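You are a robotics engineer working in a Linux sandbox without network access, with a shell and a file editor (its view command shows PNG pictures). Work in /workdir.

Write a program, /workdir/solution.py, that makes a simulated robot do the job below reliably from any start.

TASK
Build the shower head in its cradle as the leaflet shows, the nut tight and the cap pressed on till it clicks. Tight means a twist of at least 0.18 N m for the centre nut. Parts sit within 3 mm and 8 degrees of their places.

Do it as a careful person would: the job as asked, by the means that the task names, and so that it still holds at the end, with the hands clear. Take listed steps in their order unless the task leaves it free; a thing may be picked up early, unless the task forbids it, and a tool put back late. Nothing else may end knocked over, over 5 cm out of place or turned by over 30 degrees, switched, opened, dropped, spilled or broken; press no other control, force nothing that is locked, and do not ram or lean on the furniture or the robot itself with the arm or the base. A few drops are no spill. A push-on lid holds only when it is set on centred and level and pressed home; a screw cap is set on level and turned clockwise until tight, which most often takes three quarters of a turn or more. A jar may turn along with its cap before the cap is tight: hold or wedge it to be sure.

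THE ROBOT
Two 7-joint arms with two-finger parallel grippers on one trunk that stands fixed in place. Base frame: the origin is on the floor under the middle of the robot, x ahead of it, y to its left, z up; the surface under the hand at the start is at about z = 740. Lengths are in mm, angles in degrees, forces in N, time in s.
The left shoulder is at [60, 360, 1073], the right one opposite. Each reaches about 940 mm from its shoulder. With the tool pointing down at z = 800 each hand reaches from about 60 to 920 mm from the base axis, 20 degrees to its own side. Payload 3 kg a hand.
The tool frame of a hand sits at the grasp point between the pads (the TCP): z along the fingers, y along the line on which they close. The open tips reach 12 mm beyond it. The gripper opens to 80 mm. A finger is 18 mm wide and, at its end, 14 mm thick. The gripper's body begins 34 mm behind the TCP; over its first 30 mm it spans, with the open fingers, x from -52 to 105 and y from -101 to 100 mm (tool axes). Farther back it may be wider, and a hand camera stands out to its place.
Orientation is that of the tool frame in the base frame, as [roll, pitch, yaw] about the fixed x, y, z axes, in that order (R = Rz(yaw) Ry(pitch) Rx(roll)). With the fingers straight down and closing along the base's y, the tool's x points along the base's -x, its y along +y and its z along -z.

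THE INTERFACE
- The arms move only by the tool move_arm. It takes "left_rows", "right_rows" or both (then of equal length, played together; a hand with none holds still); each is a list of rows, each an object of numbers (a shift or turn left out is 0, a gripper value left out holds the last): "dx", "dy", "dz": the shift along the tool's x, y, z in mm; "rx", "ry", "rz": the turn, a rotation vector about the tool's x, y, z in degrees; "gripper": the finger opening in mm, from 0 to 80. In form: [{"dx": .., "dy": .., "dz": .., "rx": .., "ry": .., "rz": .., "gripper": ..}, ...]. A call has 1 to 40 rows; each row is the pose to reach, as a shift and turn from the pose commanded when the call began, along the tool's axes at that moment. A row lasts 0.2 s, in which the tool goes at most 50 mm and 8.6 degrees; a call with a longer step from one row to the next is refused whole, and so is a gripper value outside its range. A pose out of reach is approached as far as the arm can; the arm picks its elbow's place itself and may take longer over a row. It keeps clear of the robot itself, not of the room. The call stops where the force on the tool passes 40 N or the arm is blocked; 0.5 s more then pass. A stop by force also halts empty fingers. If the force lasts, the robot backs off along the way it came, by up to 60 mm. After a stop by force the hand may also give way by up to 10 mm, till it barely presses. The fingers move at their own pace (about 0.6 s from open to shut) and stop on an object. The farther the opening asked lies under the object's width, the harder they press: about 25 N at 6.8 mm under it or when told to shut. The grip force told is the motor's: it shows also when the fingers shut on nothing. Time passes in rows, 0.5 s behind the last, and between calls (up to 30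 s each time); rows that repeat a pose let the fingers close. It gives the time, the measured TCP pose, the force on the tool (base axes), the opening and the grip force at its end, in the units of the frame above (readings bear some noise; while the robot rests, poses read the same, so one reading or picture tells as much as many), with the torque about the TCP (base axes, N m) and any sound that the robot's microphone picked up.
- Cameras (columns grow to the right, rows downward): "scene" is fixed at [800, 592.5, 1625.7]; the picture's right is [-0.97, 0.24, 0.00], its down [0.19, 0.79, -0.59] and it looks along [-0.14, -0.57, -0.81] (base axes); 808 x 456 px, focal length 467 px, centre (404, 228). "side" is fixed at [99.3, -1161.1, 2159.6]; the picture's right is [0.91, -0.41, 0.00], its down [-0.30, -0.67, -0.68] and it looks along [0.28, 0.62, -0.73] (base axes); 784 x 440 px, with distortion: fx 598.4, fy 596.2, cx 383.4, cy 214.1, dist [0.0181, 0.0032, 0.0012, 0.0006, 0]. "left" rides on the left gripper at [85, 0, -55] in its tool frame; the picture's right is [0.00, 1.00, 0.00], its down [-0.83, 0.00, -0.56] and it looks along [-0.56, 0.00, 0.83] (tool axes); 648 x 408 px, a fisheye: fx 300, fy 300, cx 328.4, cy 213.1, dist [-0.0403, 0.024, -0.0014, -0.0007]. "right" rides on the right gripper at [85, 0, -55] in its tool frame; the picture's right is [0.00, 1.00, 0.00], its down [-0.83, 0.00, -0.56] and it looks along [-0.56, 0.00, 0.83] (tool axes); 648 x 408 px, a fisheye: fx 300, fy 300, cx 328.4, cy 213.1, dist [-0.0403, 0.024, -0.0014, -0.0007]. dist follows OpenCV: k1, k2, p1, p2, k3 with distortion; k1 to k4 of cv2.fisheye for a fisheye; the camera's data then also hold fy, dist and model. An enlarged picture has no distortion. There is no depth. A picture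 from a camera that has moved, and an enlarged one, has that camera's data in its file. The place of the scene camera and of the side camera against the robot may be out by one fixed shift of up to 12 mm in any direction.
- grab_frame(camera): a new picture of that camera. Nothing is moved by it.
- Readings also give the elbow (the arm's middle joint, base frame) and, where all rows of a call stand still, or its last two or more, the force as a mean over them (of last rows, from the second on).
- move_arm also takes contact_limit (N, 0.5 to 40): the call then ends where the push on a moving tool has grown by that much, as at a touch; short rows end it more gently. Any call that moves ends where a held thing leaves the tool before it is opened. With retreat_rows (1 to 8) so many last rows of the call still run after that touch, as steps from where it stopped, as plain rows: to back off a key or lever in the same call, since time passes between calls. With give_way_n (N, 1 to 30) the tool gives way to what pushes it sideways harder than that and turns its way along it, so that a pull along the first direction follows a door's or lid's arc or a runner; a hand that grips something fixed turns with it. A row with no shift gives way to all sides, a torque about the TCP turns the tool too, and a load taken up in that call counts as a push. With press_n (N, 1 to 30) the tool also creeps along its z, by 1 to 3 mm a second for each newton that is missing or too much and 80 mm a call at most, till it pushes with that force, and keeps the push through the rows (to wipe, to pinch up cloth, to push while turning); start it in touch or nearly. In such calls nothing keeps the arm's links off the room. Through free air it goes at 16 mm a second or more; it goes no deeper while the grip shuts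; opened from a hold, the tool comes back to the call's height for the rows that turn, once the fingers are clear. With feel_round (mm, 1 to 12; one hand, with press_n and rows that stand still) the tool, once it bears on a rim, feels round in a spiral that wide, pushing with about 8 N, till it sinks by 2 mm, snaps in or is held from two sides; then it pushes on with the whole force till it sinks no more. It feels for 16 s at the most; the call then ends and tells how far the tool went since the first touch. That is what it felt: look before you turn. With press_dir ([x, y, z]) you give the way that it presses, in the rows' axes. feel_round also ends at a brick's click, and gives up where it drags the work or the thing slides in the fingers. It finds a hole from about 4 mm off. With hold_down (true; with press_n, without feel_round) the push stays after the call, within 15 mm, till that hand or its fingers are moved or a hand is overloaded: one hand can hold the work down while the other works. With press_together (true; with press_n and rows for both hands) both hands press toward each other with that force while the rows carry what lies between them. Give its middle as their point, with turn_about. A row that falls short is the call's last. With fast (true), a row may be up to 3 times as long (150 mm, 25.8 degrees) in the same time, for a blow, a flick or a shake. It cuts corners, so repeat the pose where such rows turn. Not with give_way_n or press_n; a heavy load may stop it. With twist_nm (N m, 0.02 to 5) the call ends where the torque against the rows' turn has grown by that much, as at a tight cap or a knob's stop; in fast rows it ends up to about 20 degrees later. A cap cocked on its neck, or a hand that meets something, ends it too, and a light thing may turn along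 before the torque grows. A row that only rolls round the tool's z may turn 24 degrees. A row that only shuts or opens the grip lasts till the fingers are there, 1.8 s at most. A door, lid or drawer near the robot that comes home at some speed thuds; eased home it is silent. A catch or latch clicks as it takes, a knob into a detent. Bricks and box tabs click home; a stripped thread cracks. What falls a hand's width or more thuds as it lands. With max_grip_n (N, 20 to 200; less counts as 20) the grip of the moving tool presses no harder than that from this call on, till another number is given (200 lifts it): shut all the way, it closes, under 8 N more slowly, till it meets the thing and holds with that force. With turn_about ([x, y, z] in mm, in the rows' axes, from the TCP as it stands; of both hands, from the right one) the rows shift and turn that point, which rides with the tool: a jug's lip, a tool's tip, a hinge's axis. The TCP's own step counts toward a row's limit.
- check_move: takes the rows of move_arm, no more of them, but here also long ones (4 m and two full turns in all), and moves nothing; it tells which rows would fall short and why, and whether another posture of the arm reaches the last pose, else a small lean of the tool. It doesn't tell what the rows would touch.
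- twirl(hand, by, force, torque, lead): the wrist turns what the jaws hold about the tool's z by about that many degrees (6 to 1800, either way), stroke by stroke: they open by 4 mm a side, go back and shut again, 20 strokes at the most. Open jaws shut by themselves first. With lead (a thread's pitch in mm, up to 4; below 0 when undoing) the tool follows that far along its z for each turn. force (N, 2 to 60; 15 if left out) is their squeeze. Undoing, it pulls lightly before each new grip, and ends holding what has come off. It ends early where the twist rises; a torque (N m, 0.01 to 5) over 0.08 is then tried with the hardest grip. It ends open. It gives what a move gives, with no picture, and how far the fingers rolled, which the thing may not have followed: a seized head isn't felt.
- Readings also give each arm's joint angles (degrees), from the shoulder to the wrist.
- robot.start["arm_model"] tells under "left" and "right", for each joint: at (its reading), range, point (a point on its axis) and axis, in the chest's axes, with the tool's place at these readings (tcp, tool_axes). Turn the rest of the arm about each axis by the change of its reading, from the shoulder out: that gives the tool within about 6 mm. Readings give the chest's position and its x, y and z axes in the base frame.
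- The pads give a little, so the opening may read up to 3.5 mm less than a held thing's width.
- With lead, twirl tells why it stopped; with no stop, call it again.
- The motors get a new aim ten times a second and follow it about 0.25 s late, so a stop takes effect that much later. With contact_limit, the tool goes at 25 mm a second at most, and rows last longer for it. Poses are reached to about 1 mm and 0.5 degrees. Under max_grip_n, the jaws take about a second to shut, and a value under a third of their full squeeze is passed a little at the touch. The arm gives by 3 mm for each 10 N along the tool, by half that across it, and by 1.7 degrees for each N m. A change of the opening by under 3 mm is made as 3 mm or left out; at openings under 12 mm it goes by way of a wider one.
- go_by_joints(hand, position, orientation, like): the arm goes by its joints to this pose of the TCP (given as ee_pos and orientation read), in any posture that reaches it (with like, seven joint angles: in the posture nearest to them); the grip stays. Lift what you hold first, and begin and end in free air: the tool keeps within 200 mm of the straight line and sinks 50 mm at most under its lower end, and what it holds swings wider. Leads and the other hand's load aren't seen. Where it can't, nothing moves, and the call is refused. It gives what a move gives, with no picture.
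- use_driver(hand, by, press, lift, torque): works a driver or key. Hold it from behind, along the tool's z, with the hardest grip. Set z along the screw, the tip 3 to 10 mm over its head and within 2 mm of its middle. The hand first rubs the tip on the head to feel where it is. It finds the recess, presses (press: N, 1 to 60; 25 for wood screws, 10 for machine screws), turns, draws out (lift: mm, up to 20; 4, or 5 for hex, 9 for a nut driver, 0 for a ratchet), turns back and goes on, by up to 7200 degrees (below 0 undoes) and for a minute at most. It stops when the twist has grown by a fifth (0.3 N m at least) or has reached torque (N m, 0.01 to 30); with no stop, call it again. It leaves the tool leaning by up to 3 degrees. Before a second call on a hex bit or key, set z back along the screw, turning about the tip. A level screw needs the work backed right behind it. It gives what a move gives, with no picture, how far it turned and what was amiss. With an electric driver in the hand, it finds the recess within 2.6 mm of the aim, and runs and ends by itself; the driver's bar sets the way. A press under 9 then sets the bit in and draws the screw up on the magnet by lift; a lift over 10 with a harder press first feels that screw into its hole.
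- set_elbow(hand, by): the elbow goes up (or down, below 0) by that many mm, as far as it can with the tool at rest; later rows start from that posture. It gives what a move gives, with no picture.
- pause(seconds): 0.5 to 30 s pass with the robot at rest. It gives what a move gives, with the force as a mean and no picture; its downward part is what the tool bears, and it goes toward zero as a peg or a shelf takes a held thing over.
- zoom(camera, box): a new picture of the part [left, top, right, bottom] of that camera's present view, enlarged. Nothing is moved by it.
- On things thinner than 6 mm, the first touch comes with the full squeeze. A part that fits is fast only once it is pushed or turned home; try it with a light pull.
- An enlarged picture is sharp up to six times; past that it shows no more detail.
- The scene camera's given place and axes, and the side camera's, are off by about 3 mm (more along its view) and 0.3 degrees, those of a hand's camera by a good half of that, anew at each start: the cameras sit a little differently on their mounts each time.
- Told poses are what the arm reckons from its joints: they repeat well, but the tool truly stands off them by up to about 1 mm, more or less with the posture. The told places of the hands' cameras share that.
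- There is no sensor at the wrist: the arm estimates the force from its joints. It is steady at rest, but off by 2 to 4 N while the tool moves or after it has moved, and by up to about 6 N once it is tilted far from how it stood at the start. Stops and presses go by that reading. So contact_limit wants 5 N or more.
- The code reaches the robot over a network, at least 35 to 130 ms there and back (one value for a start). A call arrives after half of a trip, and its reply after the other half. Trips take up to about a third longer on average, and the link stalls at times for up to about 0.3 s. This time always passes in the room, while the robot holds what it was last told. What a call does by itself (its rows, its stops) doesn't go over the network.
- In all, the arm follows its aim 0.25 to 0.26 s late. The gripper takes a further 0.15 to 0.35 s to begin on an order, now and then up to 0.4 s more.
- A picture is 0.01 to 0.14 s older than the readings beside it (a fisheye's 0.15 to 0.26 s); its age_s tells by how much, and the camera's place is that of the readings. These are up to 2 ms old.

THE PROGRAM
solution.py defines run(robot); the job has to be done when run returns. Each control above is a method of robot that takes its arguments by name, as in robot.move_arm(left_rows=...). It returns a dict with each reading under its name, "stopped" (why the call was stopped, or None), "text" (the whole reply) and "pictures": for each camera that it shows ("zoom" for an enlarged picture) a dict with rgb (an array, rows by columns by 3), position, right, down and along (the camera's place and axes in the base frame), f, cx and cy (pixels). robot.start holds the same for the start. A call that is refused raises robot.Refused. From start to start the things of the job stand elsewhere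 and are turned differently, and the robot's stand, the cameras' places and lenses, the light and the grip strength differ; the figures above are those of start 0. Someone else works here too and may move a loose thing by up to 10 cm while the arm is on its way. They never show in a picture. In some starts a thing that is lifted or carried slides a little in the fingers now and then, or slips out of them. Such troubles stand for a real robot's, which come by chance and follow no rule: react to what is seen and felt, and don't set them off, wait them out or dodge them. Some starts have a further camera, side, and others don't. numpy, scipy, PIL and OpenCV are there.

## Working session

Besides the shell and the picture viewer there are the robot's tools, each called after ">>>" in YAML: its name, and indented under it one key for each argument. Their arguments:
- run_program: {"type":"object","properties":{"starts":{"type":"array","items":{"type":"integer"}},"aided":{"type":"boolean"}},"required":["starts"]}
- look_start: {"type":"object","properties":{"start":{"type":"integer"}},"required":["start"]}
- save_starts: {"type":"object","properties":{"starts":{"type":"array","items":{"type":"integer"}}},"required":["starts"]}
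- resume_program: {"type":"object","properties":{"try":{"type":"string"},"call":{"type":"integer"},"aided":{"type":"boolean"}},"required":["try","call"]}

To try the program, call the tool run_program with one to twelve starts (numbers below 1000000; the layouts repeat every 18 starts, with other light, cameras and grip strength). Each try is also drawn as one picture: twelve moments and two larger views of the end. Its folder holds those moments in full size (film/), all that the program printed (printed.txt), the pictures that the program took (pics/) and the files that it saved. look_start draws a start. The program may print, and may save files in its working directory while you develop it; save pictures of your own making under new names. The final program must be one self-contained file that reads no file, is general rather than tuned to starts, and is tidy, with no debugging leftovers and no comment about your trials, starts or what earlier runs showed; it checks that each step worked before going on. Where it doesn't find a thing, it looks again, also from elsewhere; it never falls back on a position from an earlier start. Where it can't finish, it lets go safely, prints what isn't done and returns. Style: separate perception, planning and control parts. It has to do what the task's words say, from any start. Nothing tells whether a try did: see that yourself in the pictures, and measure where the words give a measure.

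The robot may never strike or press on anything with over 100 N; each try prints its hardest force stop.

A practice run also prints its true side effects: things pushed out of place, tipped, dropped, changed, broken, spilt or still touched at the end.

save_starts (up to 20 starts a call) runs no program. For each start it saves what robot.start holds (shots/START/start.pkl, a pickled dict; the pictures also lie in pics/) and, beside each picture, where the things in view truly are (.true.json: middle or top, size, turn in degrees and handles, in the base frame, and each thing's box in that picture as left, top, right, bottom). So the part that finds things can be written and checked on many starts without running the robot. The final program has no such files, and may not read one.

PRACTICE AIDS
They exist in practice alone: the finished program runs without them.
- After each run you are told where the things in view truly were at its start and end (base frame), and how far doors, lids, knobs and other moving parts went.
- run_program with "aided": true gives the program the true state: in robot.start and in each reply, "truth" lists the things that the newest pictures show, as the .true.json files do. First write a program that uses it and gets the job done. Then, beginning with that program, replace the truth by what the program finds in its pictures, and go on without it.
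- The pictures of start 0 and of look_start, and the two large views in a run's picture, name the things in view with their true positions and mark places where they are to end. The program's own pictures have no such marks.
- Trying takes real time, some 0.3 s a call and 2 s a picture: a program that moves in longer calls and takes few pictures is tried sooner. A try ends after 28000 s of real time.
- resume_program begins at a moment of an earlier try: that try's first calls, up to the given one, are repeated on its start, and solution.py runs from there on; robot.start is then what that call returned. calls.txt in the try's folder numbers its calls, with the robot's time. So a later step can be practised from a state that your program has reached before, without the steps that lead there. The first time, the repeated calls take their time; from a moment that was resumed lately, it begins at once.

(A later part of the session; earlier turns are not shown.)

>>> run_program:
  starts: [210,211,212,213,214,215]
  aided: true

```text
start 210: the program ran to its end; ended at 1908 s after 999 calls; force stops 1, the hardest at 40 N; side effects: none; picture: runs/029_start210/film.png
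truly, at the start (base frame, mm): white strainer middle [567.0, 55.0, 744.0], turned -84.0 degrees; flow limiter middle [634.0, 43.0, 744.0], turned 117.0 degrees; rubber seal middle [685.0, 195.0, 753.0], turned -90.0 degrees; pod carrier middle [865.0, 195.0, 757.0], turned -90.0 degrees; rain pod middle [880.0, -49.0, 750.0], turned 8.0 degrees; mist pod middle [578.0, -408.0, 750.0], turned 105.0 degrees; rain pod middle [662.0, -157.0, 750.0], turned 143.0 degrees; mist pod middle [724.0, -402.0, 750.0], turned -136.0 degrees; rain pod middle [633.0, -100.0, 750.0], turned 177.0 degrees; mist pod middle [481.0, -63.0, 750.0], turned 156.0 degrees; pulse turbine middle [746.0, -262.0, 745.0], turned -97.0 degrees; spray face middle [912.0, -305.0, 755.0], turned 20.0 degrees; centre nut middle [838.0, 430.0, 746.0], turned -2.0 degrees; trim cap middle [570.0, 394.0, 748.0], turned 126.0 degrees; shower housing middle [750.0, 0.0, 796.0], turned -90.0 degrees
truly, at the end (base frame, mm): white strainer middle [747.0, 3.0, 798.0], turned -150.0 degrees; flow limiter middle [748.0, 3.0, 807.0], turned 154.0 degrees; rubber seal middle [749.0, 3.0, 809.0], turned 121.0 degrees; pod carrier middle [749.0, 2.0, 819.0], turned -161.0 degrees; rain pod middle [719.0, -32.0, 826.0], turned 12.0 degrees; mist pod middle [764.0, -41.0, 823.0], turned 57.0 degrees; rain pod middle [794.0, -7.0, 823.0], turned 87.0 degrees; mist pod middle [778.0, 36.0, 826.0], turned -171.0 degrees; rain pod middle [734.0, 45.0, 829.0], turned 104.0 degrees; mist pod middle [704.0, 10.0, 828.0], turned 112.0 degrees; pulse turbine middle [749.0, 2.0, 820.0], turned -102.0 degrees; spray face middle [748.0, 3.0, 830.0], turned -101.0 degrees; centre nut middle [749.0, 1.0, 845.0], turned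 46.0 degrees; trim cap middle [525.0, 384.0, 748.0], turned -87.0 degrees
Trying again: TEST DROP seal.
Trying again: TEST DROP rain pod.
Trying again: TEST DROP mist pod.
Trying again: TEST DROP spray face.
Trying again: the centre nut slipped out of the left hand.
The head stays turned in its cradle.
Trying again: TEST DROP trim cap.
Trying again: the trim cap isn't where it was seen.
Trying again: there is no clear way to the trim cap.
Stopped: the trim cap isn't where it was seen. Not done: trim cap.

start 211: the program did not end by itself; ended at 498 s after 253 calls; force stops 0; side effects: none; picture: runs/029_start211/film.png
truly, at the start (base frame, mm): white strainer middle [782.0, 20.0, 744.0], turned -132.0 degrees; flow limiter middle [497.0, 93.0, 744.0], turned -111.0 degrees; rubber seal middle [585.0, 245.0, 753.0], turned -90.0 degrees; pod carrier middle [765.0, 245.0, 757.0], turned -90.0 degrees; rain pod middle [517.0, -18.0, 750.0], turned -93.0 degrees; mist pod middle [821.0, -63.0, 750.0], turned 99.0 degrees; rain pod middle [643.0, -162.0, 750.0], turned -35.0 degrees; mist pod middle [802.0, 97.0, 750.0], turned 95.0 degrees; rain pod middle [588.0, -217.0, 750.0], turned 161.0 degrees; mist pod middle [387.0, -6.0, 750.0], turned 118.0 degrees; pulse turbine middle [505.0, -252.0, 745.0], turned 41.0 degrees; spray face middle [858.0, -305.0, 750.0], turned 91.0 degrees; centre nut middle [531.0, 406.0, 746.0], turned -20.0 degrees; trim cap middle [650.0, 376.0, 748.0], turned 46.0 degrees; shower housing middle [650.0, 50.0, 796.0], turned -90.0 degrees
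truly, at the end (base frame, mm): white strainer middle [650.0, 50.0, 793.0], turned 116.0 degrees; flow limiter middle [650.0, 50.0, 802.0], turned -130.0 degrees; rubber seal middle [651.0, 50.0, 804.0], turned -63.0 degrees; pod carrier middle [710.0, 149.0, 792.0], turned -85.0 degrees; rain pod middle [517.0, -18.0, 750.0], turned -93.0 degrees; mist pod middle [821.0, -63.0, 750.0], turned 99.0 degrees; rain pod middle [643.0, -162.0, 750.0], turned -35.0 degrees; mist pod middle [802.0, 97.0, 750.0], turned 95.0 degrees; rain pod middle [588.0, -217.0, 750.0], turned 161.0 degrees; mist pod middle [387.0, -6.0, 750.0], turned 118.0 degrees; pulse turbine middle [505.0, -252.0, 745.0], turned 41.0 degrees; spray face middle [858.0, -305.0, 750.0], turned 91.0 degrees; centre nut middle [531.0, 406.0, 746.0], turned -20.0 degrees; trim cap middle [650.0, 376.0, 748.0], turned 46.0 degrees; shower housing middle [650.0, 50.0, 796.0], turned -90.0 degrees; leaflet middle [970.0, 139.0, 873.0], turned -92.0 degrees
Trying again: TEST DROP seal.
Trying again: the seal slipped out of the left hand.
Trying again: TEST DROP pod carrier.

start 212: the program ran to its end; ended at 802 s after 522 calls; force stops 0; side effects: none; picture: runs/029_start212/film.png
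truly, at the start (base frame, mm): white strainer middle [474.0, 78.0, 744.0], turned 1.0 degrees; flow limiter middle [411.0, 39.0, 744.0], turned -79.0 degrees; rubber seal middle [585.0, 295.0, 753.0], turned -90.0 degrees; pod carrier middle [765.0, 295.0, 757.0], turned -90.0 degrees; rain pod middle [648.0, -20.0, 750.0], turned 115.0 degrees; mist pod middle [565.0, -62.0, 750.0], turned 112.0 degrees; rain pod middle [586.0, -138.0, 750.0], turned 117.0 degrees; mist pod middle [579.0, -199.0, 750.0], turned -111.0 degrees; rain pod middle [653.0, -275.0, 750.0], turned 96.0 degrees; mist pod middle [477.0, -224.0, 750.0], turned -57.0 degrees; pulse turbine middle [658.0, -127.0, 745.0], turned 37.0 degrees; spray face middle [796.0, -156.0, 755.0], turned 95.0 degrees; centre nut middle [704.0, 425.0, 746.0], turned -167.0 degrees; trim cap middle [813.0, 461.0, 748.0], turned -125.0 degrees; shower housing middle [650.0, 100.0, 796.0], turned -90.0 degrees
truly, at the end (base frame, mm): white strainer middle [650.0, 100.0, 793.0], turned -19.0 degrees; flow limiter middle [599.0, 88.0, 793.0], turned -63.0 degrees; rubber seal middle [590.0, 510.0, 743.0], turned -21.0 degrees; pod carrier middle [389.0, 524.0, 747.0], turned -90.0 degrees; rain pod middle [502.0, 405.0, 750.0], turned 154.0 degrees; mist pod middle [565.0, -62.0, 750.0], turned 112.0 degrees; rain pod middle [586.0, -138.0, 750.0], turned 117.0 degrees; mist pod middle [579.0, -199.0, 750.0], turned -111.0 degrees; rain pod middle [653.0, -275.0, 750.0], turned 96.0 degrees; mist pod middle [477.0, -224.0, 750.0], turned -57.0 degrees; pulse turbine middle [658.0, -127.0, 745.0], turned 37.0 degrees; spray face middle [745.0, -386.0, 750.0], turned 90.0 degrees; centre nut middle [704.0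, 425.0, 746.0], turned -167.0 degrees; trim cap middle [813.0, 461.0, 748.0], turned -125.0 degrees
Trying again: TEST DROP flow limiter.
Trying again: the seal slipped out of the left hand.
Stopped: the flow limiter is nowhere to be seen. Not done: flow limiter, seal, pod carrier, rain pod, rain pod, rain pod, mist pod, mist pod, mist pod, turbine, spray face, centre nut, trim cap.

start 213: the program ran to its end; ended at 478 s after 234 calls; force stops 0; side effects: none; picture: runs/029_start213/film.png
truly, at the start (base frame, mm): white strainer middle [844.0, -406.0, 744.0], turned -15.0 degrees; flow limiter middle [491.0, -6.0, 744.0], turned 3.0 degrees; rubber seal middle [635.0, 95.0, 753.0], turned -90.0 degrees; pod carrier middle [536.0, 328.0, 747.0], turned -115.0 degrees; rain pod middle [564.0, -138.0, 750.0], turned -162.0 degrees; mist pod middle [824.0, -127.0, 750.0], turned -37.0 degrees; rain pod middle [556.0, -397.0, 750.0], turned -103.0 degrees; mist pod middle [444.0, -260.0, 750.0], turned -36.0 degrees; rain pod middle [674.0, -261.0, 750.0], turned -120.0 degrees; mist pod middle [647.0, -375.0, 750.0], turned 62.0 degrees; pulse turbine middle [699.0, -448.0, 745.0], turned 3.0 degrees; spray face middle [845.0, -486.0, 754.0], turned 124.0 degrees; centre nut middle [820.0, -38.0, 746.0], turned 30.0 degrees; trim cap middle [818.0, 280.0, 748.0], turned 164.0 degrees; shower housing middle [700.0, -100.0, 796.0], turned -90.0 degrees
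truly, at the end (base frame, mm): white strainer middle [721.0, -144.0, 793.0], turned 9.0 degrees; flow limiter middle [491.0, -6.0, 744.0], turned 3.0 degrees; rubber seal middle [556.0, -536.0, 743.0], turned -149.0 degrees; pod carrier middle [536.0, 328.0, 747.0], turned -115.0 degrees; rain pod middle [564.0, -138.0, 750.0], turned -162.0 degrees; mist pod middle [837.0, -207.0, 750.0], turned -21.0 degrees; rain pod middle [556.0, -397.0, 750.0], turned -103.0 degrees; mist pod middle [444.0, -260.0, 750.0], turned -36.0 degrees; rain pod middle [674.0, -261.0, 750.0], turned -120.0 degrees; mist pod middle [647.0, -375.0, 750.0], turned 62.0 degrees; pulse turbine middle [699.0, -448.0, 745.0], turned 3.0 degrees; spray face middle [403.0, -403.0, 750.0], turned 150.0 degrees; centre nut middle [810.0, 16.0, 746.0], turned 23.0 degrees; trim cap middle [818.0, 280.0, 748.0], turned 164.0 degrees
Trying again: TEST DROP strainer.
Trying again: the fingers don't get at the strainer where it has fallen.
Trying again: the fingers don't get at the strainer where it has fallen.
Stopped: the fingers don't get at the strainer where it has fallen. Not done: strainer, flow limiter, seal, pod carrier, rain pod, rain pod, rain pod, mist pod, mist pod, mist pod, turbine, spray face, centre nut, trim cap.

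start 214: the program ran to its end; ended at 1062 s after 556 calls; force stops 0; side effects: none; picture: runs/029_start214/film.png
truly, at the start (base frame, mm): white strainer middle [585.0, -294.0, 744.0], turned -76.0 degrees; flow limiter middle [858.0, 28.0, 744.0], turned -74.0 degrees; rubber seal middle [635.0, 145.0, 753.0], turned -90.0 degrees; pod carrier middle [828.0, 178.0, 757.0], turned 119.0 degrees; rain pod middle [402.0, -229.0, 750.0], turned 147.0 degrees; mist pod middle [831.0, -55.0, 750.0], turned -61.0 degrees; rain pod middle [689.0, -216.0, 750.0], turned -116.0 degrees; mist pod middle [560.0, 3.0, 750.0], turned 57.0 degrees; rain pod middle [793.0, -173.0, 750.0], turned 79.0 degrees; mist pod middle [564.0, -53.0, 750.0], turned -139.0 degrees; pulse turbine middle [592.0, -481.0, 745.0], turned -73.0 degrees; spray face middle [756.0, -491.0, 750.0], turned -29.0 degrees; centre nut middle [530.0, 298.0, 746.0], turned 19.0 degrees; trim cap middle [701.0, 340.0, 748.0], turned 139.0 degrees; shower housing middle [700.0, -50.0, 796.0], turned -90.0 degrees
truly, at the end (base frame, mm): white strainer middle [700.0, -51.0, 793.0], turned -60.0 degrees; flow limiter middle [700.0, -50.0, 802.0], turned 32.0 degrees; rubber seal middle [700.0, -50.0, 804.0], turned 25.0 degrees; pod carrier middle [700.0, -51.0, 814.0], turned 90.0 degrees; rain pod middle [723.0, -11.0, 821.0], turned 154.0 degrees; mist pod middle [848.0, 56.0, 750.0], turned -82.0 degrees; rain pod middle [653.0, -51.0, 821.0], turned -106.0 degrees; mist pod middle [560.0, 3.0, 750.0], turned 57.0 degrees; rain pod middle [771.0, -128.0, 754.0], turned 160.0 degrees; mist pod middle [564.0, -53.0, 750.0], turned -139.0 degrees; pulse turbine middle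 [592.0, -481.0, 745.0], turned -73.0 degrees; spray face middle [756.0, -491.0, 750.0], turned -29.0 degrees; centre nut middle [530.0, 298.0, 746.0], turned 19.0 degrees; trim cap middle [701.0, 340.0, 748.0], turned 139.0 degrees
Trying again: TEST DROP seal.
Trying again: TEST DROP rain pod.
Trying again: the fingers don't get at the rain pod where it has fallen.
Trying again: the fingers don't get at the rain pod where it has fallen.
Stopped: the fingers don't get at the rain pod where it has fallen. Not done: rain pod, mist pod, mist pod, mist pod, turbine, spray face, centre nut, trim cap.

start 215: the program ran to its end; ended at 2378 s after 1257 calls; force stops 0; side effects: none; picture: runs/029_start215/film.png
truly, at the start (base frame, mm): white strainer middle [604.0, -471.0, 744.0], turned 143.0 degrees; flow limiter middle [830.0, -24.0, 744.0], turned 65.0 degrees; rubber seal middle [635.0, 145.0, 753.0], turned -90.0 degrees; pod carrier middle [812.0, 127.0, 757.0], turned 2.0 degrees; rain pod middle [617.0, -369.0, 750.0], turned -22.0 degrees; mist pod middle [526.0, -356.0, 750.0], turned -82.0 degrees; rain pod middle [559.0, -284.0, 750.0], turned -65.0 degrees; mist pod middle [728.0, -342.0, 750.0], turned -2.0 degrees; rain pod middle [680.0, -405.0, 750.0], turned -33.0 degrees; mist pod middle [616.0, -176.0, 750.0], turned -142.0 degrees; pulse turbine middle [684.0, -231.0, 745.0], turned -50.0 degrees; spray face middle [869.0, -374.0, 750.0], turned 86.0 degrees; centre nut middle [639.0, 290.0, 746.0], turned -167.0 degrees; trim cap middle [740.0, 330.0, 748.0], turned 61.0 degrees; shower housing middle [700.0, -50.0, 796.0], turned -90.0 degrees
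truly, at the end (base frame, mm): flow limiter middle [700.0, -51.0, 802.0], turned -82.0 degrees; rubber seal middle [700.0, -51.0, 804.0], turned -97.0 degrees; pod carrier middle [700.0, -51.0, 814.0], turned -29.0 degrees; rain pod middle [654.0, -52.0, 821.0], turned 55.0 degrees; mist pod middle [678.0, -91.0, 821.0], turned -72.0 degrees; rain pod middle [723.0, -90.0, 821.0], turned -52.0 degrees; mist pod middle [746.0, -50.0, 821.0], turned 17.0 degrees; rain pod middle [722.0, -11.0, 821.0], turned -1.0 degrees; mist pod middle [676.0, -12.0, 821.0], turned -128.0 degrees; spray face middle [700.0, -50.0, 825.0], turned 151.0 degrees; centre nut middle [700.0, -50.0, 841.0], turned -76.0 degrees; trim cap middle [537.0, 361.0, 748.0], turned -154.0 degrees
Trying again: TEST DROP flow limiter.
Trying again: a move was refused: row 1 steps farther than a row can; nothing moved.
Trying again: a move was refused: row 1 steps farther than a row can; nothing moved.
Trying again: TEST DROP seal.
Trying again: TEST DROP pod carrier.
Trying again: TEST DROP rain pod.
Trying again: the rain pod lies in the housing, but not in its place.
Trying again: the rain pod isn't where it was seen.
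Trying again: TEST DROP mist pod.
Trying again: TEST DROP trim cap.
Trying again: the trim cap isn't where it was seen.
Trying again: the trim cap isn't where it was seen.
Stopped: the trim cap isn't where it was seen. Not done: trim cap.
```

```bash
cd /workdir && ls dev dev/src dev/old && wc -l dev/src/*.py && ls runs | tail -20 && cat dev/lg.sh && cat dev/build.sh
```

```text
dev:
build.sh
cal2.pkl
cal_cam.pkl
cal_tool.pkl
col.pkl
colstat.py
e1.py
e2.py
e3.py
e4.py
e5.py
e6.py
e7.py
e8.py
e9.py
ehead.py
geo.py
h2.py
hooks.py
hough.py
lg.sh
lib0.py
meas.py
meas2.py
meas3.py
mkworlds.py
mont.py
nut.py
old
ortho.py
resume.py
search.py
search2.py
src
stat.py
stuck.pkl
sub.py
tdet.py
tfit.py
thunt.py
tmove.py
tnudge.py
tplan.py
trake.py
tstray.py
wl.py
worlds.pkl
wview.py

dev/old:
src_019
src_020
src_027
src_ctx1

dev/src:
10_base.py
20_models.py
30_fit.py
35_calib.py
40_detect.py
45_stray.py
50_plan.py
55_grasp.py
60_control.py
70_job.py
   106 dev/src/10_base.py
   215 dev/src/20_models.py
   190 dev/src/30_fit.py
    23 dev/src/35_calib.py
   217 dev/src/40_detect.py
    83 dev/src/45_stray.py
    66 dev/src/50_plan.py
   498 dev/src/55_grasp.py
   200 dev/src/60_control.py
   518 dev/src/70_job.py
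  2116 total
027_start113
027_start114
027_start115
027_start116
028_start200
028_start201
028_start202
028_start203
028_start204
028_start205
028_start206
028_start207
028_start208
028_start209
029_start210
029_start211
029_start212
029_start213
029_start214
029_start215
#!/bin/bash
# lg.sh run from to : compact log lines by line number
sed -n "$2,$3p" runs/$1/log.txt | sed -E 's/; the commanded pose now.*//; s/the force on the tool changed by as much as was asked/TOUCH/; s/ \((left|right) hand\)//; s/ T\[[^]]*\]//; s/contact_limit/cl/; s/\[ +/[/g; s/  +/ /g' | cut -c1-${4:-190}
#!/bin/bash
# build.sh [final | dev | experiment file]
cd /workdir
if [ "$1" = final ]; then cat dev/src/*.py > solution.py
else cat dev/src/*.py dev/hooks.py > solution.py; [ -f "$1" ] && cat "$1" >> solution.py; fi
python3 -c "import ast;ast.parse(open('solution.py').read())" && wc -l solution.py
```

```bash
cd /workdir && cat dev/src/70_job.py
```

```text
# ------------------------------------------------------------------- the job

class Lookout:
    """Takes the pictures from which the world is known."""
    VIEWPOINTS = [(520, 420, -18), (690, 420, -18), (780, 400, 0),      # x, y to the hand's side, lean
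                  (780, 130, 0), (690, 130, -18), (520, 130, -18)]
    SHIFTS = [(0, 0), (-45, 70), (-10, -70)]

    def __init__(self, hands):
        self.hands, self.rounds = hands, 0

    def _top_view(self, table, viewpoints):
        """Each round looks from somewhat elsewhere."""
        ahead, aside = self.SHIFTS[self.rounds % len(self.SHIFTS)]
        self.rounds += 1
        views = []
        for hand in self.hands:
            hand.park(table)
        for hand in self.hands:
            for x, y, lean in viewpoints:
                hand.move(pose([x + ahead, hand.arm.side * y + aside, table + 300], pointing(0, lean)), opening=80)
                views.append(hand.look())
            hand.park(table)
        return TopView(views, table)

    def find_world(self):
        """Finds the housing and calibrates both cameras on it."""
        for viewpoints in (self.VIEWPOINTS[4:5], self.VIEWPOINTS, self.VIEWPOINTS):
            housing = self._top_view(TABLE_GUESS, viewpoints).find_housing()
            if housing:
                break
        else:
            raise Trouble("the housing is nowhere to be seen")
        places = [self._calibrate(hand, housing)[:3, 3] for hand in self.hands]
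        for hand, place in zip(self.hands, places):
            hand.offset = np.mean(places, axis=0) - place
        self.rounds = 0
        return World(Thing(HOUSING, pose(np.mean(places, axis=0))))

    @staticmethod
    def _calibrate(hand, housing):
        centre = apply(housing.pose, RIM * UP)
        sightings = []
        for roll, lean, distance in ((80, 0, 260), (100, 0, 190), (0, 0, 190),
                                     (-45, 20, 205), (-45, -22, 175), (-100, 0, 190)):
            tool = hand.viewpoint(centre, hand.arm.neutral_yaw(centre) + hand.arm.side * roll, lean, distance)
            if hand.arm.reaches(tool):
                hand.move(tool, rest=2)
                fit = hand.locate(housing, [(5, 5, 5, 0.3, 0.3, 0), (9, 9, 9, 0.3, 0.3, 0)])
                if fit.support > 0.6:
                    sightings.append((hand.pose, inverse(hand.pose @ hand.mount) @ fit.pose))
        hand.park(housing.pose[2, 3])
        if len(sightings) < 3:
            raise Trouble(f"the {hand.name} camera doesn't show the housing clearly")
        hand.mount, place = calibrate(hand.mount, sightings)
        return place

    def survey(self, world):
        world.update(self._top_view(world.table, self.VIEWPOINTS))


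class Fitter:
    """Builds the shower head step by step."""
    ATTEMPTS = 6
    HOVER, HOVER_LARGE = 60, 95
    HOLDING_FORCE = 18
    NUDGES = [(0, 0), (0.7, 0), (-0.8, 0), (0, 0.8), (0, -0.8), (1.5, 0), (-1.5, 0)]

    def __init__(self, robot):
        self.hands = [Hand(robot, name) for name in ("left", "right")]
        self.arms = [hand.arm for hand in self.hands]
        self.hand = self.hands[0]
        self.lookout = Lookout(self.hands)
        self.world = None
        self.taken = None       # the part that was picked up last, as it lay
        self.steps_done = 0

    def build(self):
        self.world = self.persist(self.lookout.find_world)
        self.survey()
        for step in STEPS:
            self.bring_in(step)
            if step.model is NUT:
                for action in (self.run_nut_down, self.tighten_nut, self.turn_back):
                    self.persist(action)
            elif step.model is CAP:
                self.persist(self.press_cap)
            self.steps_done += 1

    def persist(self, action, *arguments):
        """Does an action, with a fresh start after a trouble."""
        for _ in range(2):
            try:
                return action(*arguments)
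            except Trouble as trouble:
                self.recover(trouble)
        return action(*arguments)

    def recover(self, trouble):
        if isinstance(trouble, DeadEnd):
            raise trouble
        print(f"Trying again: {trouble}.")
        self.clear_hands()

    def survey(self):
        self.persist(self.lookout.survey, self.world)

    def use(self, arm):
        """Makes this arm's hand the working one and gets the other out of its way."""
        if self.hand.arm is not arm:
            self.hand.park(self.world.table)
            self.hand = self.other_hand
        return self.hand

    @property
    def other_hand(self):
        return next(hand for hand in self.hands if hand is not self.hand)

    # getting a part into its place

    def bring_in(self, step):
        world = self.world
        for _ in range(self.ATTEMPTS):
            self.taken = None
            try:
                self.gather()
                self.take(self.choose(step), fitting(step, world))
                self.insert(step)
            except Trouble as trouble:
                self.recover(trouble)
            part = self.persist(self.inspect, step)
            if part and self.is_seated(part, step):
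                world.add_fitted(part, step)
                return
            if part:
                print(f"Trying again: the {step.model.name} lies in the housing, but not in its place.")
                self.persist(self.retrieve, step.model, [part])
            elif self.taken:
                self.persist(self.retrieve, self.taken.model, [])
            else:
                self.survey()
        raise DeadEnd(f"the {step.model.name} could not be put in")

    def retrieve(self, model, sighted):
        """Sets a part that may have gone astray upright on the table again, and surveys the table."""
        world = self.world
        reach = HOUSING.radius + model.radius * model.large
        stray = sighted.pop() if sighted else self.find_stray(model, apply(world.housing.pose, LEDGE * UP), reach)
        for _ in range(5):
            if stray:
                world.loose = [stray, *(thing for thing in world.loose
                                        if thing.model is not model or apart(thing.pose, stray.pose) > 25)]
                grasp = plan_grasp(self.arms, stray, world) or plan_clearing(self.arms, [stray], world)
                if grasp is None:
                    raise Trouble(f"the fingers don't get at the {model.name} where it has fallen")
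                self.take(grasp)
                self.put_aside()
            self.survey()
            places = [thing.middle for thing in world.loose if thing.model is model and not model.large]
            stray = next(filter(None, (self.find_stray(model, place, 14) for place in places)), None)
            if stray is None:
                return

    def find_stray(self, model, centre, reach):
        """Looks for a part that lies astray within reach of a point."""
        world = self.world
        hand = self.use(min(self.arms, key=lambda arm: np.linalg.norm(centre - arm.shoulder)))
        views = hand.look_round(centre, reach + model.radius + 10, 300 if model.large else 200, world.terrain())
        if not views:
            return None
        known = world.things(without=[thing for thing in world.loose if thing.model is model])
        terrain = Terrain(world.table, world.fixtures, known)
        part = Hunt(views, model, world.table_tint, known, lambda points: terrain.overlap(points, 1)).find(centre, reach)
        return part if part and world.is_astray(part) else None

    def gather(self):
        """As long as the seal is loose, it draws out the parts that lie where the fingers hardly get at them."""
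        world = self.world
        for _ in range(5):
            grasp, raking = plan_gathering(self.arms, world)
            if grasp is None:
                return
            grasp = self.take(grasp, raking)
            if raking:
                hand, ring = self.hand, grasp.plan.tool @ inverse(grasp.local)
                hand.travel(raised(grasp.plan.tool, POST_TOP), world.terrain())
                self.check_load()
                self.sweep(grasp.plan.part, ring @ inverse(hand.load.pose), grasp.plan.way)
            self.put_aside()
            self.survey()

    def sweep(self, part, start, way):
        """From above its start, the hand goes down behind a part and takes it along the table."""
        hand = self.hand
        blockers = self.world.things() + ([hand.held] if hand.load else [])
        fit = hand.locate(part, [(2, 2, 0.7, 0.2, 0.2, 0)], blockers)
        if fit.support > 0.55:
            start = shifted(start, (fit.pose - part.pose)[:3, 3] * [1, 1, 0])
        hand.move(raised(start, 90), rest=2)
        if hand.feel(start, step=5) and hand.pose[2, 3] > start[2, 3] + 4:
            raise Trouble(f"the way down behind the {part.model.name} is blocked")
        hand.feel(shifted(start, way), step=4)
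        part.pose = shifted(part.pose, way - Sweeper.IDLE * unit(way))
        above = raised(shifted(hand.pose, -5 * unit(way)), 25)
        hand.move(raised(above, -24), above, step=5, rest=0)

    def choose(self, step):
        """A grasp for the step's part; first it is got free, and what hides it is put aside."""
        world, moved, looks = self.world, [], 0
        while looks < 4 and len(moved) < 6:
            parts = [thing for thing in world.loose if thing.model is step.model]
            purpose = fitting(step, world)
            grasp = cheapest(plan_grasp(self.arms, part, world, purpose) for part in parts if not world.covering(part))
            if grasp:
                return grasp
            if push := plan_push(self.arms, parts, world):
                moved.append(step.model)
                self.use(push.arm).travel(raised(push.tool, POST_TOP), world.terrain(), 80)
                self.sweep(push.part, push.tool, push.way)
            elif (parts or looks) and (grasp := plan_clearing(self.arms, parts, world, moved)):
                moved.append(grasp.part.model)
                self.take(grasp)
                self.put_aside()
            else:
                looks += 1
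            self.survey()
        raise DeadEnd(f"the {step.model.name} is nowhere to be {'reached' if parts else 'seen'}")

    def take(self, grasp, purpose=None):
        """Picks a part up, after a close look from above; gives the grasp that was used."""
        world, part, model = self.world, grasp.part, grasp.part.model
        spreads = ([(3, 3, 3, 2, 2, 3), (7, 7, 5, 4, 4, 5)] if model.large else
                   [(2, 2, 0.7, 0.2, 0.2, 0), (6, 6, 0.7, 0.2, 0.2, 0)])
        for _ in range(3):
            hand = self.use(grasp.arm)
            hand.travel(raised(grasp.tool, self.HOVER_LARGE if model.large else self.HOVER),
                        world.terrain(), grasp.opening)
            fit = hand.locate(part, spreads, world.things())
            if fit.support < 0.55:
                world.missed.append(part)
                raise Trouble(f"the {model.name} isn't where it was seen")
            part.pose = fit.pose
            if world.terrain(without=[part]).clearance(apply(grasp.tool, hand_points(grasp.width, grasp.opening))):
                break
            grasp = plan_grasp(self.arms, part, world, purpose)
            if grasp is None:
                raise Trouble(f"the fingers have no room round the {model.name}")
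        else:
            raise Trouble(f"there is no clear way to the {model.name}")
        world.tried.append(grasp)
        near = shifted(grasp.tool, 8 * (UP if part.tipped else part.pose[:3, 2]))
        hand.move(raised(near, 20), step=20)
        if hand.feel(raised(near, 17), near, grasp.tool, step=4) and hand.pose[2, 3] > grasp.tool[2, 3] + 2:
            raise Trouble(f"the fingers met something over the {model.name}")
        load = Thing(model, inverse(hand.pose) @ part.pose)
        hand.shut()
        if not -3.6 < hand.opening - grasp.width < 1.5:
            raise Trouble(f"the fingers didn't close on the {model.name}")
        hand.load, self.taken = load, part
        world.loose.remove(part)
        hand.move(raised(hand.pose, 15), step=5, rest=0)
        return grasp

    def check_load(self):
        if not self.measure_load():
            raise Trouble(f"the {self.hand.load.model.name} sits askew in the fingers")

    def measure_load(self):
        """Looks how the part sits in the fingers; tells whether it was found there."""
        hand, model = self.hand, self.hand.load.model
        across, axis = hand.pose[:3, 1], hand.held.pose[:3, 2]
        ahead = np.cross(across, axis) / np.linalg.norm(np.cross(across, axis))
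        axes = np.column_stack([ahead, np.cross(axis, ahead), axis])
        spin = bool(model.sixfold)
        spreads = ([(3, 1, 2.5, 2, 1.5, 0), (8, 2, 8, 6, 5, 0)] if model.by_wall else
                   [(1.2, 1, 0.7, 0.5, 1, 2 * spin), (3, 1, 3, 1.5, 8, 5 * spin)])
        fit = hand.locate(hand.held, spreads, self.world.things(), axes)
        if fit.support > 0.55:
            hand.load.pose = inverse(hand.pose) @ fit.pose
        return fit.support > 0.55

    def sighted_seat(self, step):
        """The seat as this hand sees it now, by the part of the assembly that shows it best."""
        world, hand = self.world, self.hand
        base = world.part(NUT) or world.part(FACE) or world.part(CARRIER) or world.housing
        seat = world.seat(step)
        if step.model.sixfold:      # the held disc hides the rest
            return seat
        fit = hand.locate(base, [(1, 1, 0.6, 0.1, 0.1, 1.5 * bool(base.model.sixfold))], [*world.things(), hand.held])
        if fit.support < 0.6 or fit.count < 50:
            return seat
        return upright(fit.pose[:3, 3], yaw_of(fit.pose)) @ inverse(base.pose) @ seat

    def insert(self, step):
        """Lowers the held part into its place, trying a little to each side where it catches."""
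        world, hand = self.world, self.hand
        terrain = world.terrain()
        release = plan_release(hand.arm, hand.load, world.seat(step), terrain, step.drop + 2)
        if release is None:
            raise Trouble(f"there is no room for the fingers to put the {step.model.name} in")
        poise = raised(turned(world.seat(step), release.yaw), step.poise - step.seat)
        hand.travel(poise @ inverse(hand.load.pose), terrain)
        for nudge in self.NUDGES:
            self.check_load()
            yaws = [release.yaw] if step.model.sixfold else release.yaw + np.array([0, -2, 2, -4, 4])
            release = plan_release(hand.arm, hand.load, world.seat(step), terrain, step.drop + 2, yaws=yaws)
            if release is None:
                raise Trouble(f"the {step.model.name} has slid too far in the fingers")
            facing = upright((0, 0, 0), hand.arm.yaw(hand.pose))
            seat = shifted(turned(self.sighted_seat(step), release.yaw), apply(facing, (*nudge, 0)))
            if self.lower_onto(seat, step, max(release.drop + 0.3, step.proud)):
                break
            hand.move(raised(hand.pose, step.poise + world.table - hand.held.pose[2, 3]), step=8, rest=2)
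        else:
            raise Trouble(f"the {step.model.name} catches on its way in")
        if step.model is NUT:
            hand.screw(hand.held.middle, hand.arm.roll(hand.pose) + Arm.STROKE, THREAD_PITCH)
        hand.open(step.model.width + SLACK)
        hand.move(raised(hand.pose, 25), step=8, rest=0)

    def lower_onto(self, seat, step, height):
        """Centres the held part just over its guide and lowers it; tells whether it got down to the height."""
        hand = self.hand
        over_guide = raised(seat, step.guide + 1.8 - step.seat)
        hand.move(raised(seat, step.poise - 1 - step.seat) @ inverse(hand.load.pose), rest=0)
        touched = hand.lower(raised(over_guide, 4), 0.6, step=5)
        for _ in range(4):
            touched = touched or hand.lower(over_guide, 0.6)
            if touched or apart(hand.held.pose, seat) < 0.35:
                break
        if not touched:
            hand.lower(raised(seat, height - 2 * bool(step.proud)), 0.3, step=3)
        return hand.held.pose[2, 3] < seat[2, 3] + height + 1.6

    def put_aside(self):
        world, hand = self.world, self.hand
        spot = plan_parking(hand.arm, hand.load, hand.pose[:3, 3], world)
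        if spot is None:
            spot = self.taken.pose
        hand.travel(raised(spot, 30) @ inverse(hand.load.pose), world.terrain())
        self.measure_load()
        hand.move(raised(spot, 20) @ inverse(hand.load.pose))
        hand.feel(raised(spot, 0.3) @ inverse(hand.load.pose))
        world.loose.append(hand.held)
        hand.open(hand.load.model.width + SLACK)
        hand.move(raised(hand.pose, 30), step=10, rest=0)

    def let_go(self):
        """Sets down what is held and lifts the hand clear."""
        hand = self.hand
        with contextlib.suppress(Trouble):
            if hand.load:
                self.put_aside()
        with contextlib.suppress(Trouble):
            if hand.load or hand.opening > 3 and hand.squeeze > 8:
                hand.open(min(hand.opening + 8, 80))
        with contextlib.suppress(Trouble):
            hand.move(raised(hand.pose, max(0, self.world.table + 160 - hand.pose[2, 3])), step=15, rest=0)

    def look_down(self):
        """A close picture of the whole housing."""
        hand, centre = self.hand, apply(self.world.housing.pose, RIM * UP)
        yaw = hand.arm.neutral_yaw(centre) + np.clip(hand.arm.roll(hand.pose), -110, 110)
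        hand.travel(hand.viewpoint(centre, yaw, 0, 190), self.world.terrain(), 80)
        return hand.zoom(centre, 92)

    def inspect(self, step):
        """Looks into the housing; gives the step's part if it is there."""
        world, hand = self.world, self.hand
        part = Thing(step.model, raised(world.seat(step), step.proud))
        view = self.look_down()
        for base in (world.housing, world.part(FACE) or world.part(CARRIER)):
            if base:
                spreads = [(1, 1, 0.5, 0.1, 0.1, 1.5 * bool(base.model.sixfold))]
                fit = hand.locate(base, spreads, [*world.things(), part], view=view)
                if fit.support > 0.6 and fit.count > 50:
                    if base is world.housing:
                        world.move_housing(fit.pose[:3, 3])
                    else:
                        base.pose = upright([*fit.pose[:2, 3], base.pose[2, 3]], yaw_of(fit.pose))
        part.pose = raised(world.seat(step), step.proud)
        spin = bool(step.model.sixfold)
        fit = hand.locate(part, [(0.7, 0.7, 1.5, 1, 1, 2 * spin), (3, 3, 6, 6, 6, 6 * spin)], world.things(),
                          view=view if step.model.large else None)
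        return Thing(step.model, fit.pose) if fit.support > 0.6 else None

    def is_seated(self, part, step):
        seat, model = self.world.seat(step), step.model
        rise = part.pose[2, 3] - seat[2, 3]
        return (apart(part.pose, seat) < 2.2 and -2.5 < rise < step.proud + (2 if model.large else 2.9)
                and tilt_of(part.pose) < (1.5 if model.large else 5)
                and (not model.sixfold or abs(wrap(yaw_of(part.pose) - yaw_of(seat), 60)) < 5))

    # the nut and the cap

    def nut_gap(self):
        """Looks how far the nut still is from its seat."""
        nut = self.world.part(NUT)
        fit = self.hand.locate(nut, [(0.6, 0.6, 1.2, 0.3, 0.3, 0), (1, 1, 3, 0.3, 0.3, 0)], self.world.things())
        if fit.support < 0.6:
            raise Trouble("the nut doesn't show on its thread")
        nut.pose = pose(fit.pose[:3, 3])
        return nut.pose[2, 3] - self.world.table - SHOULDER

    def surround(self, part, yaw):
        """Brings the open fingers round a part of the assembly."""
        hand, opening = self.hand, part.model.width + SLACK
        grip = pose(part.pose[:3, 3]) @ grip_pose(part.model, yaw, 0)
        if apart(hand.pose, grip) < 5 and abs(hand.pose[2, 3] - grip[2, 3]) < 5:
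            hand.move(grip, rest=2)
            return
        hand.travel(raised(grip, 25), self.world.terrain(), opening)
        if hand.feel(grip, step=4) and hand.pose[2, 3] > grip[2, 3] + 2:
            raise Trouble(f"the fingers met something over the {part.model.name}")

    def run_nut_down(self):
        """Long strokes while the nut runs freely."""
        hand, nut = self.hand, self.world.part(NUT)
        for _ in range(12):
            self.surround(nut, hand.arm.neutral_yaw(nut.middle) + Arm.STROKE)
            angle = min(2 * Arm.STROKE, (self.nut_gap() - 1.4) * 360 / THREAD_PITCH)
            if angle < 60:
                return
            hand.shut()
            hand.screw(nut.middle, angle, THREAD_PITCH)
            hand.open(NUT.width + SLACK)
            nut.pose = raised(nut.pose, -angle * THREAD_PITCH / 360)
        raise Trouble("the nut doesn't run down its thread")

    def tighten_nut(self):
        """Short strokes, with the other hand holding the work, until the fingers slip over the nut's corners."""
        world, hand, holder = self.world, self.hand, self.other_hand
        nut, holding = world.part(NUT), plan_holding(holder.arm, world)
        if holding is None:
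            raise Trouble("the housing can't be held against the nut")
        start = holding.yaw + 180 * holder.arm.side + 24
        self.surround(nut, start)
        gap = self.nut_gap()
        holder.move(*holding.approach, opening=0)
        holder.move(holding.tool, step=10, rest=2)
        if not holder.bear_down(self.HOLDING_FORCE):
            raise Trouble("the other hand doesn't hold the housing")
        slips = 0
        for stroke in range(1, 25):
            slips = slips + 1 if self.short_stroke(nut) else 0
            if slips == 3:
                break
            nut.pose[2, 3] = world.table + SHOULDER + max(gap - stroke * 48 * THREAD_PITCH / 360, 0)
            self.surround(nut, start)
        holder.move(raised(holder.pose, 12), step=6, rest=0)
        holder.move(*holding.approach[::-1])
        holder.park(world.table)
        hand.move(raised(hand.pose, 25), step=8, rest=2)
        if slips < 3 or self.nut_gap() > 1.5:
            raise Trouble("the nut doesn't come tight")

    def short_stroke(self, nut):
        """Turns the nut by 48 degrees; tells whether its corners pushed the fingers apart instead."""
        hand, openings = self.hand, []
        hand.shut()
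        for _ in range(6):
            hand.screw(nut.middle, 8)
            openings.append(hand.opening)
        hand.open(NUT.width + SLACK)
        return np.ptp(openings) > 0.35

    def turn_back(self):
        """Turns the head back in its cradle, by the face's hub, where it has turned along with the nut."""
        world, hand = self.world, self.hand
        face = world.part(FACE)
        for _ in range(4):
            view = self.look_down()
            fits = [hand.locate(Thing(FACE, turned(face.pose, angle)), [(1, 1, 0.5, 0.1, 0.1, 5)],
                                [world.part(NUT)], view=view) for angle in (0, -15, -30, -45)]
            angle = wrap(yaw_of(face.pose) - yaw_of(max(fits, key=lambda fit: fit.support).pose) - 20, 60) + 20
            if abs(angle) < 2.5:
                return
            between_pods = yaw_of(face.pose) - angle
            neutral = hand.arm.neutral_yaw(face.middle)
            self.surround(face, neutral + wrap(between_pods - neutral, 60))
            hand.shut()
            hand.screw(face.middle, -angle)
            hand.open(FACE.width + SLACK)
            hand.move(raised(hand.pose, 25), step=8, rest=0)
        print("The head stays turned in its cradle.")

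    def press_cap(self):
        world, hand = self.world, self.hand
        cap = world.part(CAP)
        rotation = pointing(hand.arm.neutral_yaw(cap.middle) + np.clip(hand.arm.roll(hand.pose), -110, 110))
        for force in (32, 38):
            top = pose(apply(cap.pose, (CAP.height + 12) * UP), rotation)
            hand.travel(raised(top, 12), world.terrain(), 0)
            hand.feel(raised(top, -18), step=2, force=force)
            hand.move(raised(top, 25), step=10, rest=0)
            if hand.clicked:
                return
        raise Trouble("the cap didn't click")

    def clear_hands(self):
        if self.world:
            self.let_go()
        for hand in (self.hand, self.other_hand):
            with contextlib.suppress(Trouble):
                hand.park(self.world.table if self.world else TABLE_GUESS)


def run(robot):
    fitter = Fitter(robot)
    try:
        fitter.build()
        print("The shower head is built.")
    except Trouble as trouble:
        undone = ", ".join(step.model.name for step in STEPS[fitter.steps_done:])
        print(f"Stopped: {trouble}. Not done: {undone}.")
    fitter.clear_hands()
```

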